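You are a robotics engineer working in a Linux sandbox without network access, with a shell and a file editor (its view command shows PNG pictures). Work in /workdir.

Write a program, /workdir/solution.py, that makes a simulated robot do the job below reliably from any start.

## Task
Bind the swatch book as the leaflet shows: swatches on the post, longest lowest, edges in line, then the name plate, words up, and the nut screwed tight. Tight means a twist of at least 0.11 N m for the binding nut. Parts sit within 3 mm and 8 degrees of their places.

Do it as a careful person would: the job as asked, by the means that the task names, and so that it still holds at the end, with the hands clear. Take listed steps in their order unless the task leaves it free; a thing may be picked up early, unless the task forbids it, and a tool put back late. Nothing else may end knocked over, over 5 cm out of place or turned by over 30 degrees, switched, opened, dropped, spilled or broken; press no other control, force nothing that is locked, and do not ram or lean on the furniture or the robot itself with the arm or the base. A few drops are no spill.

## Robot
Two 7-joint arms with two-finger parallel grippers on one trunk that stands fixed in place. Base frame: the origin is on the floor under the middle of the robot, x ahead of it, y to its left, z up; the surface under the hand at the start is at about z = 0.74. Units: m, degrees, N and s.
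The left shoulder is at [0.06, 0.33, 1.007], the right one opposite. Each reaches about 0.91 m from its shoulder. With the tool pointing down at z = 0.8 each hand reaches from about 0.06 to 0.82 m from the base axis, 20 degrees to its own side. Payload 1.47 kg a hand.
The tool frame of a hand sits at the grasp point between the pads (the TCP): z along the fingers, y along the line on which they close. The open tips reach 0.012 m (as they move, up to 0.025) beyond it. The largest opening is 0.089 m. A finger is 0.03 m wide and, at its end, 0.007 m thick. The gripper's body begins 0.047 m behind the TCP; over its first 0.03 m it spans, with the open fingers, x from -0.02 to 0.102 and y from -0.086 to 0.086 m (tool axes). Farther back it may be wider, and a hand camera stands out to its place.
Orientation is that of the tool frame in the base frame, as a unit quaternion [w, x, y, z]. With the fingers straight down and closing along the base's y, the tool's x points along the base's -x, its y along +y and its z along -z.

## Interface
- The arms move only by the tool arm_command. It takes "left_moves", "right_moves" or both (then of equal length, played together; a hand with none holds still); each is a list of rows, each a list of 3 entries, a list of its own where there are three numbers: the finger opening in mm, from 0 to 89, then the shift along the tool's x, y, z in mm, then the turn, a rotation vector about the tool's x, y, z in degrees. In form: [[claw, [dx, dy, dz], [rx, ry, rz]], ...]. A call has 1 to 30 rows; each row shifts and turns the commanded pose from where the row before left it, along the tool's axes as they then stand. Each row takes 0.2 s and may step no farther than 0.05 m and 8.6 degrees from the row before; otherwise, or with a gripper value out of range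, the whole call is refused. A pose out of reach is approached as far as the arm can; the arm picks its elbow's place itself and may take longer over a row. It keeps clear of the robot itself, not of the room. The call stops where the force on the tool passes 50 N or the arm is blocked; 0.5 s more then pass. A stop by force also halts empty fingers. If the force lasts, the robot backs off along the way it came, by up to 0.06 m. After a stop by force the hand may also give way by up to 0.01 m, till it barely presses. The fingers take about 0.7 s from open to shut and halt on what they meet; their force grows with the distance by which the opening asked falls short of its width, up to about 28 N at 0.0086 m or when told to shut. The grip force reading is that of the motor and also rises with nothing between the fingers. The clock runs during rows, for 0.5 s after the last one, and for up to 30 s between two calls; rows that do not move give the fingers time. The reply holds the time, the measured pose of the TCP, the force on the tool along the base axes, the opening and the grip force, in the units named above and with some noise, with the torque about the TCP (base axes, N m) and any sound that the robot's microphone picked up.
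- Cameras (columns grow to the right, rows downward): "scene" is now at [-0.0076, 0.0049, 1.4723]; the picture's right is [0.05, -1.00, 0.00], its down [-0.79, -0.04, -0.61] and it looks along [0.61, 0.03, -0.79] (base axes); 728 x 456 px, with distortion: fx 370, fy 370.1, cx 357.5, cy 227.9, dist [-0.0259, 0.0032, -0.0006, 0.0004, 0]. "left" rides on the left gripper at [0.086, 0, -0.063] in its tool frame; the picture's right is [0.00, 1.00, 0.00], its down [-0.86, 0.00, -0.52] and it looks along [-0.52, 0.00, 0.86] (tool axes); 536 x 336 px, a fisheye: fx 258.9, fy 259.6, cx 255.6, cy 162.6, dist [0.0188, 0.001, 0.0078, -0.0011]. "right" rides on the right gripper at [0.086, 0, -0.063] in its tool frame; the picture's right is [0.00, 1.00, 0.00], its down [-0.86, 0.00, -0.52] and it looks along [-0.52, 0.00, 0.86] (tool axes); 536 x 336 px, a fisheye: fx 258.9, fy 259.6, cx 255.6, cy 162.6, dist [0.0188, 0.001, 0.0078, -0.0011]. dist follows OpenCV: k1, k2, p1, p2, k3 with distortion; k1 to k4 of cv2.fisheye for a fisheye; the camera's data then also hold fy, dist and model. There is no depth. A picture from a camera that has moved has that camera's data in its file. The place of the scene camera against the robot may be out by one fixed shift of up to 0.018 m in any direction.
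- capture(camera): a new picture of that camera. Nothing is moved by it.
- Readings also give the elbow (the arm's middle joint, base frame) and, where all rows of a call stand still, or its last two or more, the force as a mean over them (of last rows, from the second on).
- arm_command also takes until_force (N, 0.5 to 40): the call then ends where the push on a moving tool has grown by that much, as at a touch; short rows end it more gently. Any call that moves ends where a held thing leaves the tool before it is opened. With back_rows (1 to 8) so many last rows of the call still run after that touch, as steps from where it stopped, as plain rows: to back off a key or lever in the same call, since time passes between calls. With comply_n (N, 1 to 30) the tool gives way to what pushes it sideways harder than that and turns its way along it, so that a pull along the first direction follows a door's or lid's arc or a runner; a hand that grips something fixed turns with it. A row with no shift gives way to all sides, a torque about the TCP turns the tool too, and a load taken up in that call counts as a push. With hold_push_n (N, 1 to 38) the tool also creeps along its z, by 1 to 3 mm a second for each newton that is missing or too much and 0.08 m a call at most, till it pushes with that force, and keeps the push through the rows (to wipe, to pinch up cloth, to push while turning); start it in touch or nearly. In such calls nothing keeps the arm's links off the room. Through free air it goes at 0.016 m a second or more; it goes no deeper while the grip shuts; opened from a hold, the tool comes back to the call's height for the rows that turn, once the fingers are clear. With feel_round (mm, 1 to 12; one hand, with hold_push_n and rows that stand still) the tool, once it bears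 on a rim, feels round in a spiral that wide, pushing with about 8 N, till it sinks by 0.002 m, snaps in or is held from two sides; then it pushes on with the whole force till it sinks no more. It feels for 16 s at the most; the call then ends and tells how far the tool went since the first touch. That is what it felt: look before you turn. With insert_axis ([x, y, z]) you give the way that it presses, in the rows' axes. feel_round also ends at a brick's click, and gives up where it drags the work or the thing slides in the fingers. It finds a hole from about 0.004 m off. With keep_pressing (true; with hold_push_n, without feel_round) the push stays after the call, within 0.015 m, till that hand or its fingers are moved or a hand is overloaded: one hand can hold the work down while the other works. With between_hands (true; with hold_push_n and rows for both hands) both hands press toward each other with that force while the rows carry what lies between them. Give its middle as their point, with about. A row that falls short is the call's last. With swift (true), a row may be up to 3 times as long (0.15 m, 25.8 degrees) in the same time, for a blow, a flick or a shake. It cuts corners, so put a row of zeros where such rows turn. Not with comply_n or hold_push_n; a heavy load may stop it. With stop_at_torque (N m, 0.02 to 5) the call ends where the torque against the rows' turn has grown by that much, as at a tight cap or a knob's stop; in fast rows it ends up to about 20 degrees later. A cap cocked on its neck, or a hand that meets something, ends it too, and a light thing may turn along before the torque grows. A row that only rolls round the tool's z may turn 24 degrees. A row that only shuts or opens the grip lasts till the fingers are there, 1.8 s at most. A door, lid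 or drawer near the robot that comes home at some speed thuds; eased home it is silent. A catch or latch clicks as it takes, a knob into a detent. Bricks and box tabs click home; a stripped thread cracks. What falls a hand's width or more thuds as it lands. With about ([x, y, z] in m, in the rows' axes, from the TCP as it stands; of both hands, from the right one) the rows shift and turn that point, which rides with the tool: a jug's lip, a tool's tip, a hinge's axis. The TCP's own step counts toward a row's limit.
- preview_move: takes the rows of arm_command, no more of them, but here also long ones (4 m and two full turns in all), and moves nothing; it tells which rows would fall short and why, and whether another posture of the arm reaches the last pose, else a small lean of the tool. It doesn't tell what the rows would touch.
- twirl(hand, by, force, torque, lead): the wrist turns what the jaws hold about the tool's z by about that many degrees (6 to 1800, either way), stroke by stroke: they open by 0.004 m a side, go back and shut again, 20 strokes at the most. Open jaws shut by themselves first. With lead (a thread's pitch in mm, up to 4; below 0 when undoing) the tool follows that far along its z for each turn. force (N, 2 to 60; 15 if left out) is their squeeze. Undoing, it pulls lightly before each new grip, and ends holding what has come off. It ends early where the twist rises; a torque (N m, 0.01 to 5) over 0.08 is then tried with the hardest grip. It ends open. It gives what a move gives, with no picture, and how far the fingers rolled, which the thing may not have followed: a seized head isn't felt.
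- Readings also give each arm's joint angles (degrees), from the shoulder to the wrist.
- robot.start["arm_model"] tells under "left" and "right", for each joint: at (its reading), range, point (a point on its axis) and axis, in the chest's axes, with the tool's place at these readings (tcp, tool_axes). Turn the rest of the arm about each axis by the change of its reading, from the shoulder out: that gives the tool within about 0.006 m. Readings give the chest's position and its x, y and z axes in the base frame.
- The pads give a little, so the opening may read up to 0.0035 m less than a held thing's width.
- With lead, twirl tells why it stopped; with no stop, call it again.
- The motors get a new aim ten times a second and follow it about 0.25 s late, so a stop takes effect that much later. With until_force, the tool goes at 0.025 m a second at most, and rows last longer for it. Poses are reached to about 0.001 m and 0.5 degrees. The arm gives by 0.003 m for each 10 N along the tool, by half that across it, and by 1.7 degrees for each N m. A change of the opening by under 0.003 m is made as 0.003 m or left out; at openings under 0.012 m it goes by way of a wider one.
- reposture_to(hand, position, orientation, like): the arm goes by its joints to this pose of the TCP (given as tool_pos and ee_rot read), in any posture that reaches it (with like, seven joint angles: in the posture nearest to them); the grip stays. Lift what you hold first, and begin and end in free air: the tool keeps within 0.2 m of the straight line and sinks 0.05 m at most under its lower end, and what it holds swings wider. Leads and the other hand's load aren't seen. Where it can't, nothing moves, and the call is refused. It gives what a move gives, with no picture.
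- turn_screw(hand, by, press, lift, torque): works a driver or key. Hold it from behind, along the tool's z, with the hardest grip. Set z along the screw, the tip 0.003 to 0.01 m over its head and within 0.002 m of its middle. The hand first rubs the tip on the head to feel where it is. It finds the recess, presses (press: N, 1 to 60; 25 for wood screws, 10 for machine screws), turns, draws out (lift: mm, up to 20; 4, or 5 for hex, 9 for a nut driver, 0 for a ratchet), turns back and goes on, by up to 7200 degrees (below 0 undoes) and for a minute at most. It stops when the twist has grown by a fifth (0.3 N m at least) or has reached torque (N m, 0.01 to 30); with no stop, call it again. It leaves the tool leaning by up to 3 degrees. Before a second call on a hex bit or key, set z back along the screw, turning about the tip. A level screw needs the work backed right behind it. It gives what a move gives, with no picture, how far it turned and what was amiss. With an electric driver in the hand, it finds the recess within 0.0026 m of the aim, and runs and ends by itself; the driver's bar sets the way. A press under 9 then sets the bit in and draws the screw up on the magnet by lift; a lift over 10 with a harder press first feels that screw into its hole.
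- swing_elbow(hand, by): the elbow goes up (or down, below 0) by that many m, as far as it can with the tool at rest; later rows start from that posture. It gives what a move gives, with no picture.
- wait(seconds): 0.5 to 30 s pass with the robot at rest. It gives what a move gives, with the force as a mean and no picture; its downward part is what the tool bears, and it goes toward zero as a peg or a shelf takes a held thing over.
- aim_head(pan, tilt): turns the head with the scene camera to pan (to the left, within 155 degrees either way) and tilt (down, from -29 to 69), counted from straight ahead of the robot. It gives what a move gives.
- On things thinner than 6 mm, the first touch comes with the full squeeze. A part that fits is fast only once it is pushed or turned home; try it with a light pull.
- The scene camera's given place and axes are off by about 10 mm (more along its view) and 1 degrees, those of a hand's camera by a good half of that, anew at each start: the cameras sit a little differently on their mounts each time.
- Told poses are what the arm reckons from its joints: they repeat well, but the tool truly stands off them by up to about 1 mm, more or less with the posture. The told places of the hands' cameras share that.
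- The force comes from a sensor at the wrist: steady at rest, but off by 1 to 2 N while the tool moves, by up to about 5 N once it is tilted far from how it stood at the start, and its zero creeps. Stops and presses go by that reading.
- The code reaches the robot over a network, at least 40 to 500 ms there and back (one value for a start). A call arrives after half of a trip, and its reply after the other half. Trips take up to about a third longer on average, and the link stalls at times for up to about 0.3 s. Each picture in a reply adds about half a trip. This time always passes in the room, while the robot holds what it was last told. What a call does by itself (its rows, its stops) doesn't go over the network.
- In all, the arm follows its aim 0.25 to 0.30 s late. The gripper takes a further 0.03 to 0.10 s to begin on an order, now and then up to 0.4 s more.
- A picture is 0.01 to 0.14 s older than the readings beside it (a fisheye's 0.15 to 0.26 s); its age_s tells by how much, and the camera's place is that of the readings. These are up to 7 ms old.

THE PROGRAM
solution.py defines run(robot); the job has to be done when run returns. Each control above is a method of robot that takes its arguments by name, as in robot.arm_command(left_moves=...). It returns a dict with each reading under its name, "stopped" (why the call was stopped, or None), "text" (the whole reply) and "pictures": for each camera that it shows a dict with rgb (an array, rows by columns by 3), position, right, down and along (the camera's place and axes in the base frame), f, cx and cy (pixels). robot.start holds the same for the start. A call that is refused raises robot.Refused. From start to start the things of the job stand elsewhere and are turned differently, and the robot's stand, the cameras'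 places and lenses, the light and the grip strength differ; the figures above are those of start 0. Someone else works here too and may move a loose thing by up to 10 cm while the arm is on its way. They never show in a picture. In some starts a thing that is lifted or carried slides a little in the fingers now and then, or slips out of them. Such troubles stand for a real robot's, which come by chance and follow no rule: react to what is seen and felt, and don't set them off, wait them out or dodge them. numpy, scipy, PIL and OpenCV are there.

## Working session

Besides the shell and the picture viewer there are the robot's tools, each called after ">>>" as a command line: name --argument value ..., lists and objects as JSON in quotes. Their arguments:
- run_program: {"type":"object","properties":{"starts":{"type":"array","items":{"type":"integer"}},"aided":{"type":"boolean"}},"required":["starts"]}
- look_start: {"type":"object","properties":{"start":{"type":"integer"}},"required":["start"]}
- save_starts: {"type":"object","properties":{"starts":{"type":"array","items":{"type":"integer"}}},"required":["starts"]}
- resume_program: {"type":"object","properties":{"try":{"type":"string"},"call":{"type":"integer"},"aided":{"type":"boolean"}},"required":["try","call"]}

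Start 0 reads:
time: 0.0
left_tool_pos: [0.4925, 0.2071, 0.9957]
left_ee_rot: [0.002, 0.001, 1.0, 0.001]
left_contact_force: [0.0, 0.0, 0.0]
left_torque: [0.0, 0.0, 0.0]
left_gripper_width: 0.0888
left_gripper_force: 0.1
left_joint angles: [104.1, -30.4, -74.9, 116.0, -30.6, 75.0, -139.9]
left_elbow: [0.1429, 0.45, 1.267]
right_tool_pos: [0.426, -0.1805, 1.0062]
right_ee_rot: [0.0, 0.0, 1.0, 0.0]
right_contact_force: [0.0, 0.0, 0.0]
right_torque: [0.0, 0.0, 0.0]
right_gripper_width: 0.0888
right_gripper_force: 0.1
right_joint angles: [81.8, -26.7, -50.8, 125.8, -21.3, 73.0, -139.3]
right_elbow: [0.0859, -0.437, 1.2839]
chest position: [0.0001, 0.0, 1.007]
chest axes: [[1.0, -0.0002, 0.0], [0.0002, 1.0, 0.0], [0.0, 0.0, 1.0]]
head pan, tilt: [3.0, 52.6]
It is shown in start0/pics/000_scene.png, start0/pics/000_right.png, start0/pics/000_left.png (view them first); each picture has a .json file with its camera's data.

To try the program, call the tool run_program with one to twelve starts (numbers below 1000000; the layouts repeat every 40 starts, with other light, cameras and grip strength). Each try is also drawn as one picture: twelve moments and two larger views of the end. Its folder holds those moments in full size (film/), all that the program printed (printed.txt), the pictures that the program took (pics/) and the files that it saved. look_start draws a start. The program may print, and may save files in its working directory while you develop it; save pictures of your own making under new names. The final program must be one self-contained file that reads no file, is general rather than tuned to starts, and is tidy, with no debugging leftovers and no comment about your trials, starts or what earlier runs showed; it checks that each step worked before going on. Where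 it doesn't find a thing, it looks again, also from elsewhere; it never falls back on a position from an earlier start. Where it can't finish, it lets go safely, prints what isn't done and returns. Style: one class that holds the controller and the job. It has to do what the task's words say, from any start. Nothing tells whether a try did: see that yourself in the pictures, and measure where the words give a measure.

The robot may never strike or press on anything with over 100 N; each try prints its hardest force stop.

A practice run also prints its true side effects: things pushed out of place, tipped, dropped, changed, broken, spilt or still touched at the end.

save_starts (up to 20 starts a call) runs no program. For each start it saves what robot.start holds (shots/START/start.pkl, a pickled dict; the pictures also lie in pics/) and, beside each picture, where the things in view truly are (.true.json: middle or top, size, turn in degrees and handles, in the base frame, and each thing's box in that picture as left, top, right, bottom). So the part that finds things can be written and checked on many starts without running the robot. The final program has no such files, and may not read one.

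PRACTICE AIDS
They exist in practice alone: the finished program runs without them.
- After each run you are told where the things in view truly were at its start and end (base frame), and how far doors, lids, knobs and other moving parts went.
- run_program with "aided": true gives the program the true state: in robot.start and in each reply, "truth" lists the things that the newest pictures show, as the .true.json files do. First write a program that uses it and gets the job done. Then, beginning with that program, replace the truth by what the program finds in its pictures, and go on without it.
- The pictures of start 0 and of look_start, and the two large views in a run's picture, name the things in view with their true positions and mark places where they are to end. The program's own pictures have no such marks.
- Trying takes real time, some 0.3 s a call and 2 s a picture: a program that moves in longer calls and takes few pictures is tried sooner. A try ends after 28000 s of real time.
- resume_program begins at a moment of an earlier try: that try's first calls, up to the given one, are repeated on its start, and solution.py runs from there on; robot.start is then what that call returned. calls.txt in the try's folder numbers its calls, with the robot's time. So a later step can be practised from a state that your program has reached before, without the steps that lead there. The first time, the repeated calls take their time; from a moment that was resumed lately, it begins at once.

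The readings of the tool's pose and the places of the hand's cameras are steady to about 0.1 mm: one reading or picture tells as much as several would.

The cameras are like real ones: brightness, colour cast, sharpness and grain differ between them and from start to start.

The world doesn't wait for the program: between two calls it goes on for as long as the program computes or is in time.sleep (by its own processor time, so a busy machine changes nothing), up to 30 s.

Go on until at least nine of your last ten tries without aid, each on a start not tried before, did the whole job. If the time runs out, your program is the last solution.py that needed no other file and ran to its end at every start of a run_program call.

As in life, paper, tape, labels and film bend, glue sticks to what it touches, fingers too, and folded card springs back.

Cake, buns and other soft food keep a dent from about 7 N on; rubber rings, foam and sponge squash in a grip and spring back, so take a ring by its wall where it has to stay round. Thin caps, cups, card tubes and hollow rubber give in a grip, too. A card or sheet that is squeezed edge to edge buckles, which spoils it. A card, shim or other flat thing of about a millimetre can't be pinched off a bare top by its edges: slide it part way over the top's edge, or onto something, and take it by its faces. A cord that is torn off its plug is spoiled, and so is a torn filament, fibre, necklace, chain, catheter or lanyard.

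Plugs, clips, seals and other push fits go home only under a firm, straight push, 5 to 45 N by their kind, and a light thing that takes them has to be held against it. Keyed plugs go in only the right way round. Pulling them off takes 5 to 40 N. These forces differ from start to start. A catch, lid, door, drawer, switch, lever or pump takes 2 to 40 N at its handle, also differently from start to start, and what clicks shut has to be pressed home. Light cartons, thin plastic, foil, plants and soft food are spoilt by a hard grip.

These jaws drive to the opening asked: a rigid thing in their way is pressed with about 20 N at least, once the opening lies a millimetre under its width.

```bash
cd /workdir; ls -laR . | head -50; cat start0/pics/*.json; nproc; python3 -c "import cv2, numpy, scipy; print(cv2.__version__, numpy.__version__, scipy.__version__)"
```

```text
.:
total 16
drwxr-xr-x  4 agent agent 4096 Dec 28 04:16 .
drwxr-xr-x 22 root  root  4096 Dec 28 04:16 ..
drwxr-xr-x  2 agent agent 4096 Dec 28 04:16 pics
drwxr-xr-x  3 agent agent 4096 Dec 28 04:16 start0

./pics:
total 8
drwxr-xr-x 2 agent agent 4096 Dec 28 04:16 .
drwxr-xr-x 4 agent agent 4096 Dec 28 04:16 ..

./start0:
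total 12
drwxr-xr-x 3 agent agent 4096 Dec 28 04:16 .
drwxr-xr-x 4 agent agent 4096 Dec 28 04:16 ..
drwxr-xr-x 2 agent agent 4096 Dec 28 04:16 pics

./start0/pics:
total 1048
drwxr-xr-x 2 agent agent   4096 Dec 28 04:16 .
drwxr-xr-x 3 agent agent   4096 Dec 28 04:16 ..
-rw-r--r-- 1 agent agent    266 Jan  1  1970 000_left.json
-rw-r--r-- 1 agent agent 265157 Jan  1  1970 000_left.png
-rw-r--r-- 1 agent agent    270 Jan  1  1970 000_right.json
-rw-r--r-- 1 agent agent 311191 Jan  1  1970 000_right.png
-rw-r--r-- 1 agent agent    278 Jan  1  1970 000_scene.json
-rw-r--r-- 1 agent agent 474170 Jan  1  1970 000_scene.png
{"position": [0.4059, 0.2072, 1.0579], "right": [0.003, 1.0, 0.0015], "down": [0.8541, -0.0033, 0.52], "along": [0.52, -0.0003, -0.8541], "f": 258.9, "cx": 255.6, "cy": 162.6, "fy": 259.6, "dist": [0.0188, 0.001, 0.0078, -0.0011], "model": "fisheye", "age_s": 0.244}{"position": [0.339, -0.1799, 1.07], "right": [0.0004, 1.0, -0.0003], "down": [0.8553, -0.0002, 0.5182], "along": [0.5182, -0.0004, -0.8553], "f": 258.9, "cx": 255.6, "cy": 162.6, "fy": 259.6, "dist": [0.0188, 0.001, 0.0078, -0.0011], "model": "fisheye", "age_s": 0.193}{"position": [-0.0076, 0.0049, 1.4723], "right": [0.0523, -0.9986, 0.0], "down": [-0.7938, -0.0416, -0.6067], "along": [0.6059, 0.0318, -0.7949], "f": 370.0, "cx": 357.5, "cy": 227.9, "fy": 370.1, "dist": [-0.0259, 0.0032, -0.0006, 0.0004, 0], "model": "radial", "age_s": 0.089}2
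4.12.0 2.3.5 1.16.1
```

View /workdir/start0/pics/000_scene.png

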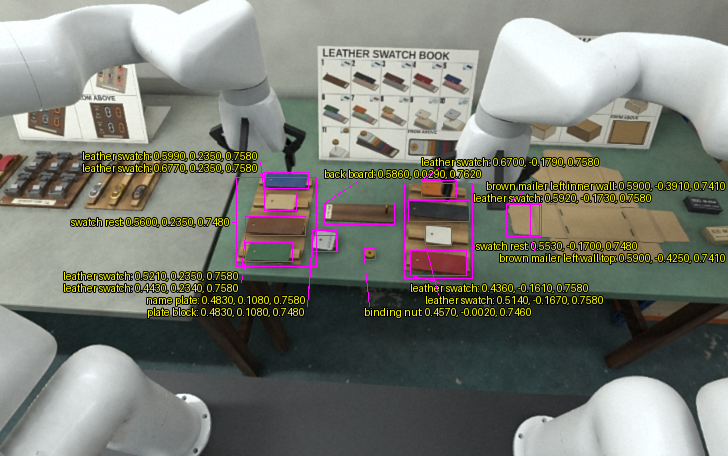

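View /workdir/start0/pics/000_right.png

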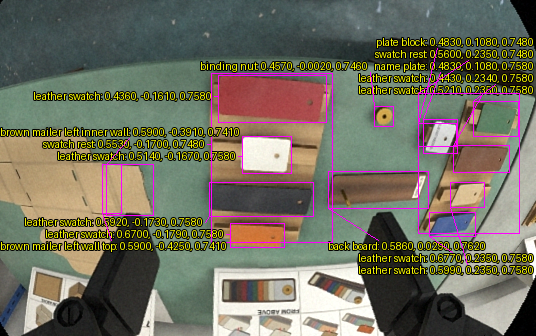

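View /workdir/start0/pics/000_left.png

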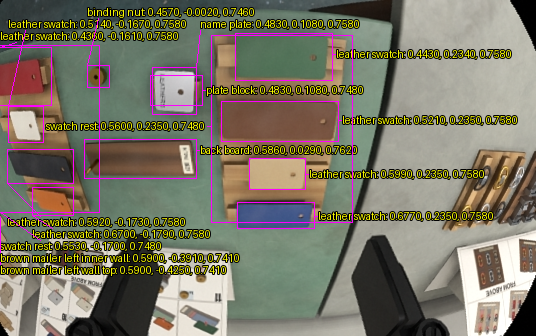

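>>> save_starts --starts '[0,1,2,3,4,5,6,7,8,9,10,11,12,13,14,15,16,17,18,19]'

```text
shots/0: start.pkl, pics/000_scene.true.json, pics/000_right.true.json, pics/000_left.true.json
shots/1: start.pkl, pics/000_scene.true.json, pics/000_right.true.json, pics/000_left.true.json
shots/2: start.pkl, pics/000_scene.true.json, pics/000_right.true.json, pics/000_left.true.json
shots/3: start.pkl, pics/000_scene.true.json, pics/000_right.true.json, pics/000_left.true.json
shots/4: start.pkl, pics/000_scene.true.json, pics/000_right.true.json, pics/000_left.true.json
shots/5: start.pkl, pics/000_scene.true.json, pics/000_right.true.json, pics/000_left.true.json
shots/6: start.pkl, pics/000_scene.true.json, pics/000_right.true.json, pics/000_left.true.json
shots/7: start.pkl, pics/000_scene.true.json, pics/000_right.true.json, pics/000_left.true.json
shots/8: start.pkl, pics/000_scene.true.json, pics/000_right.true.json, pics/000_left.true.json
shots/9: start.pkl, pics/000_scene.true.json, pics/000_right.true.json, pics/000_left.true.json
shots/10: start.pkl, pics/000_scene.true.json, pics/000_right.true.json, pics/000_left.true.json
shots/11: start.pkl, pics/000_scene.true.json, pics/000_right.true.json, pics/000_left.true.json
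shots/12: start.pkl, pics/000_scene.true.json, pics/000_right.true.json, pics/000_left.true.json
shots/13: start.pkl, pics/000_scene.true.json, pics/000_right.true.json, pics/000_left.true.json
shots/14: start.pkl, pics/000_scene.true.json, pics/000_right.true.json, pics/000_left.true.json
shots/15: start.pkl, pics/000_scene.true.json, pics/000_right.true.json, pics/000_left.true.json
shots/16: start.pkl, pics/000_scene.true.json, pics/000_right.true.json, pics/000_left.true.json
shots/17: start.pkl, pics/000_scene.true.json, pics/000_right.true.json, pics/000_left.true.json
shots/18: start.pkl, pics/000_scene.true.json, pics/000_right.true.json, pics/000_left.true.json
shots/19: start.pkl, pics/000_scene.true.json, pics/000_right.true.json, pics/000_left.true.json
```

>>> save_starts --starts '[20,21,22,23,24,25,26,27,28,29,30,31,32,33,34,35,36,37,38,39]'

```text
shots/20: start.pkl, pics/000_scene.true.json, pics/000_right.true.json, pics/000_left.true.json
shots/21: start.pkl, pics/000_scene.true.json, pics/000_right.true.json, pics/000_left.true.json
shots/22: start.pkl, pics/000_scene.true.json, pics/000_right.true.json, pics/000_left.true.json
shots/23: start.pkl, pics/000_scene.true.json, pics/000_right.true.json, pics/000_left.true.json
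shots/24: start.pkl, pics/000_scene.true.json, pics/000_right.true.json, pics/000_left.true.json
shots/25: start.pkl, pics/000_scene.true.json, pics/000_right.true.json, pics/000_left.true.json
shots/26: start.pkl, pics/000_scene.true.json, pics/000_right.true.json, pics/000_left.true.json
shots/27: start.pkl, pics/000_scene.true.json, pics/000_right.true.json, pics/000_left.true.json
shots/28: start.pkl, pics/000_scene.true.json, pics/000_right.true.json, pics/000_left.true.json
shots/29: start.pkl, pics/000_scene.true.json, pics/000_right.true.json, pics/000_left.true.json
shots/30: start.pkl, pics/000_scene.true.json, pics/000_right.true.json, pics/000_left.true.json
shots/31: start.pkl, pics/000_scene.true.json, pics/000_right.true.json, pics/000_left.true.json
shots/32: start.pkl, pics/000_scene.true.json, pics/000_right.true.json, pics/000_left.true.json
shots/33: start.pkl, pics/000_scene.true.json, pics/000_right.true.json, pics/000_left.true.json
shots/34: start.pkl, pics/000_scene.true.json, pics/000_right.true.json, pics/000_left.true.json
shots/35: start.pkl, pics/000_scene.true.json, pics/000_right.true.json, pics/000_left.true.json
shots/36: start.pkl, pics/000_scene.true.json, pics/000_right.true.json, pics/000_left.true.json
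shots/37: start.pkl, pics/000_scene.true.json, pics/000_right.true.json, pics/000_left.true.json
shots/38: start.pkl, pics/000_scene.true.json, pics/000_right.true.json, pics/000_left.true.json
shots/39: start.pkl, pics/000_scene.true.json, pics/000_right.true.json, pics/000_left.true.json
```

```bash
cd /workdir; cat shots/0/pics/000_scene.true.json; echo; python3 -c "
import pickle
s=pickle.load(open('shots/0/start.pkl','rb'))
for k,v in s.items():
    if k=='pictures':
        for c,p in v.items(): print(c,{a:(b if a!='rgb' else b.shape) for a,b in p.items()})
    else: print(k,':',v)
"; ls shots/0/pics
```

```text
{"time_s": 0.0, "things": [{"name": "back board", "centre": [0.586, 0.029, 0.762], "size": [0.179, 0.058, 0.044], "yaw": 91.0, "tilt": 0, "foot_top_z": [0.74, 0.784], "box": [324, 203, 394, 224]}, {"name": "leather swatch", "centre": [0.592, -0.173, 0.758], "size": [0.154, 0.05, 0.003], "yaw": -94.0, "tilt": 0, "foot_top_z": [0.757, 0.76], "box": [408, 200, 469, 221]}, {"name": "leather swatch", "centre": [0.521, 0.235, 0.758], "size": [0.141, 0.05, 0.003], "yaw": -90.0, "tilt": 0, "foot_top_z": [0.757, 0.76], "box": [245, 216, 305, 235]}, {"name": "leather swatch", "centre": [0.436, -0.161, 0.758], "size": [0.128, 0.05, 0.003], "yaw": -94.0, "tilt": 0, "foot_top_z": [0.757, 0.76], "box": [410, 250, 466, 275]}, {"name": "leather swatch", "centre": [0.677, 0.235, 0.758], "size": [0.115, 0.05, 0.003], "yaw": -90.0, "tilt": 0, "foot_top_z": [0.757, 0.76], "box": [264, 172, 308, 188]}, {"name": "leather swatch", "centre": [0.443, 0.234, 0.758], "size": [0.102, 0.05, 0.003], "yaw": -90.0, "tilt": 0, "foot_top_z": [0.757, 0.76], "box": [245, 242, 292, 261]}, {"name": "leather swatch", "centre": [0.67, -0.179, 0.758], "size": [0.089, 0.05, 0.003], "yaw": -94.0,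 "tilt": 0, "foot_top_z": [0.757, 0.76], "box": [421, 180, 456, 197]}, {"name": "leather swatch", "centre": [0.599, 0.235, 0.758], "size": [0.076, 0.05, 0.003], "yaw": -90.0, "tilt": 0, "foot_top_z": [0.757, 0.76], "box": [264, 193, 296, 210]}, {"name": "leather swatch", "centre": [0.514, -0.167, 0.758], "size": [0.063, 0.05, 0.003], "yaw": -94.0, "tilt": 0, "foot_top_z": [0.757, 0.76], "box": [425, 225, 451, 245]}, {"name": "name plate", "centre": [0.483, 0.108, 0.758], "size": [0.049, 0.05, 0.004], "yaw": -96.0, "tilt": 0, "foot_top_z": [0.756, 0.76], "box": [312, 230, 336, 251]}, {"name": "binding nut", "centre": [0.457, -0.002, 0.746], "size": [0.025, 0.025, 0.013], "yaw": 173.0, "tilt": 0, "foot_top_z": [0.74, 0.753], "box": [364, 248, 375, 259]}, {"name": "swatch rest", "centre": [0.56, 0.235, 0.748], "size": [0.155, 0.28, 0.017], "yaw": -90.0, "tilt": 0, "foot_top_z": [0.74, 0.757], "box": [236, 177, 316, 266]}, {"name": "plate block", "centre": [0.483, 0.108, 0.748], "size": [0.06, 0.026, 0.016], "yaw": -96.0, "tilt": 0, "foot_top_z": [0.74, 0.756], "box": [311, 235, 337, 251]}, {"name": "swatch rest", "centre": [0.553, -0.17, 0.748], "size": [0.155, 0.28, 0.017], "yaw": -94.0, "tilt": 0, "foot_top_z": [0.74, 0.757], "box": [404, 183, 472, 278]}, {"name": "brown mailer left inner wall", "centre": [0.59, -0.391, 0.741], "handles": [[0.59, -0.368, 0.741]], "moves": "turns", "axis": [1.0, 0.0, 0.0], "pivot": [0.59, -0.422, 0.741], "now": 0.0, "shut_open": [90.0, 0.0], "box": [506, 204, 539, 236]}, {"name": "brown mailer left wall top", "centre": [0.59, -0.425, 0.741], "moves": "turns", "axis": [1.0, 0.0, 0.0], "pivot": [0.59, -0.429, 0.741], "now": 0.0, "shut_open": [90.0, 0.0], "box": [530, 204, 541, 236]}]}
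stopped : None
text : time: 0.0
left_tool_pos: [0.4925, 0.2071, 0.9957]
left_ee_rot: [0.002, 0.001, 1.0, 0.001]
left_contact_force: [0.0, 0.0, 0.0]
left_torque: [0.0, 0.0, 0.0]
left_gripper_width: 0.0888
left_gripper_force: 0.1
left_joint angles: [104.1, -30.4, -74.9, 116.0, -30.6, 75.0, -139.9]
left_elbow: [0.1429, 0.45, 1.267]
right_tool_pos: [0.426, -0.1805, 1.0062]
right_ee_rot: [0.0, 0.0, 1.0, 0.0]
right_contact_force: [0.0, 0.0, 0.0]
right_torque: [0.0, 0.0, 0.0]
right_gripper_width: 0.0888
right_gripper_force: 0.1
right_joint angles: [81.8, -26.7, -50.8, 125.8, -21.3, 73.0, -139.3]
right_elbow: [0.0859, -0.437, 1.2839]
chest position: [0.0001, 0.0, 1.007]
chest axes: [[1.0, -0.0002, 0.0], [0.0002, 1.0, 0.0], [0.0, 0.0, 1.0]]
head pan, tilt: [3.0, 52.6]
time : 0.0
left_tool_pos : [0.4925, 0.2071, 0.9957]
left_ee_rot : [0.002, 0.001, 1.0, 0.001]
left_contact_force : [0.0, 0.0, 0.0]
left_torque : [0.0, 0.0, 0.0]
left_gripper_width : 0.0888
left_gripper_force : 0.1
left_joint angles : [104.1, -30.4, -74.9, 116.0, -30.6, 75.0, -139.9]
left_elbow : [0.1429, 0.45, 1.267]
right_tool_pos : [0.426, -0.1805, 1.0062]
right_ee_rot : [0.0, 0.0, 1.0, 0.0]
right_contact_force : [0.0, 0.0, 0.0]
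right_torque : [0.0, 0.0, 0.0]
right_gripper_width : 0.0888
right_gripper_force : 0.1
right_joint angles : [81.8, -26.7, -50.8, 125.8, -21.3, 73.0, -139.3]
right_elbow : [0.0859, -0.437, 1.2839]
chest position : [0.0001, 0.0, 1.007]
chest axes : [[1.0, -0.0002, 0.0], [0.0002, 1.0, 0.0], [0.0, 0.0, 1.0]]
head pan, tilt : [3.0, 52.6]
scene {'position': array([-0.0076,  0.0049,  1.4723]), 'right': array([ 0.0523, -0.9986,  0.    ]), 'down': array([-0.7938, -0.0416, -0.6067]), 'along': array([ 0.6059,  0.0318, -0.7949]), 'f': 370.0, 'cx': 357.5, 'cy': 227.9, 'fy': 370.1, 'dist': array([-0.0259,  0.0032, -0.0006,  0.0004,  0.    ]), 'model': 'radial', 'age_s': 0.089, 'rgb': (456, 728, 3)}
right {'position': array([ 0.339 , -0.1799,  1.07  ]), 'right': array([ 4.e-04,  1.e+00, -3.e-04]), 'down': array([ 8.553e-01, -2.000e-04,  5.182e-01]), 'along': array([ 5.182e-01, -4.000e-04, -8.553e-01]), 'f': 258.9, 'cx': 255.6, 'cy': 162.6, 'fy': 259.6, 'dist': array([ 0.0188,  0.001 ,  0.0078, -0.0011]), 'model': 'fisheye', 'age_s': 0.193, 'rgb': (336, 536, 3)}
left {'position': array([0.4059, 0.2072, 1.0579]), 'right': array([0.003 , 1.    , 0.0015]), 'down': array([ 0.8541, -0.0033,  0.52  ]), 'along': array([ 5.200e-01, -3.000e-04, -8.541e-01]), 'f': 258.9, 'cx': 255.6, 'cy': 162.6, 'fy': 259.6, 'dist': array([ 0.0188,  0.001 ,  0.0078, -0.0011]), 'model': 'fisheye', 'age_s': 0.244, 'rgb': (336, 536, 3)}
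arm_model : {'left': {'at': [104.12, -30.43, -74.9, 115.98, -30.63, 74.95, -139.91], 'range': [[-175.0, 175.0], [-116.0, 118.0], [-175.0, 175.0], [-3.0, 181.0], [-175.0, 175.0], [-95.0, 178.0], [-175.0, 175.0]], 'point': [[0.06, 0.33, 0.0], [0.06, 0.33, 0.0], [0.0962, 0.4739, 0.2526], [0.1425, 0.4501, 0.2596], [0.4339, 0.2557, 0.2354], [0.4339, 0.2557, 0.2354], [0.4922, 0.2068, 0.1384]], 'axis': [[0.0, 0.0, -1.0], [0.9698, -0.2439, 0.0], [-0.1235, -0.4912, -0.8622], [0.4557, 0.7438, -0.489], [-0.7383, 0.6227, 0.2591], [0.6454, 0.7638, 0.0035], [-0.0027, -0.0023, 1.0]], 'slides': [False, False, False, False, False, False, False], 'tcp': [0.4926, 0.2072, -0.0114], 'tool_axes': [[-1.0, 0.0019, -0.0027], [0.0019, 1.0, 0.0023], [0.0027, 0.0023, -1.0]]}, 'right': {'at': [81.85, -26.65, -50.76, 125.78, -21.32, 72.96, -139.26], 'range': [[-175.0, 175.0], [-116.0, 118.0], [-175.0, 175.0], [-3.0, 181.0], [-175.0, 175.0], [-95.0, 178.0], [-175.0, 175.0]], 'point': [[0.06, -0.33, 0.0], [0.06, -0.33, 0.0], [0.0414, -0.4601, 0.2619], [0.0858, -0.4365, 0.2768], [0.3682, -0.2301, 0.2457], [0.3682, -0.2301, 0.2457], [0.4259, -0.1805, 0.1488]], 'axis': [[0.0, 0.0, 1.0], [-0.9899, 0.1418, 0.0], [-0.0636, -0.4441, 0.8937], [-0.528, 0.7749, 0.3474], [0.7242, 0.6245, -0.2923], [-0.6531, 0.7572, -0.0003], [0.0009, 0.0003, -1.0]], 'slides': [False, False, False, False, False, False, False], 'tcp': [0.426, -0.1804, -0.001], 'tool_axes': [[-1.0, -0.0006, -0.0009], [-0.0006, 1.0, 0.0003], [0.0009, 0.0003, -1.0]]}}
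000_left.json
000_left.png
000_left.true.json
000_right.json
000_right.png
000_right.true.json
000_scene.json
000_scene.png
000_scene.true.json
```

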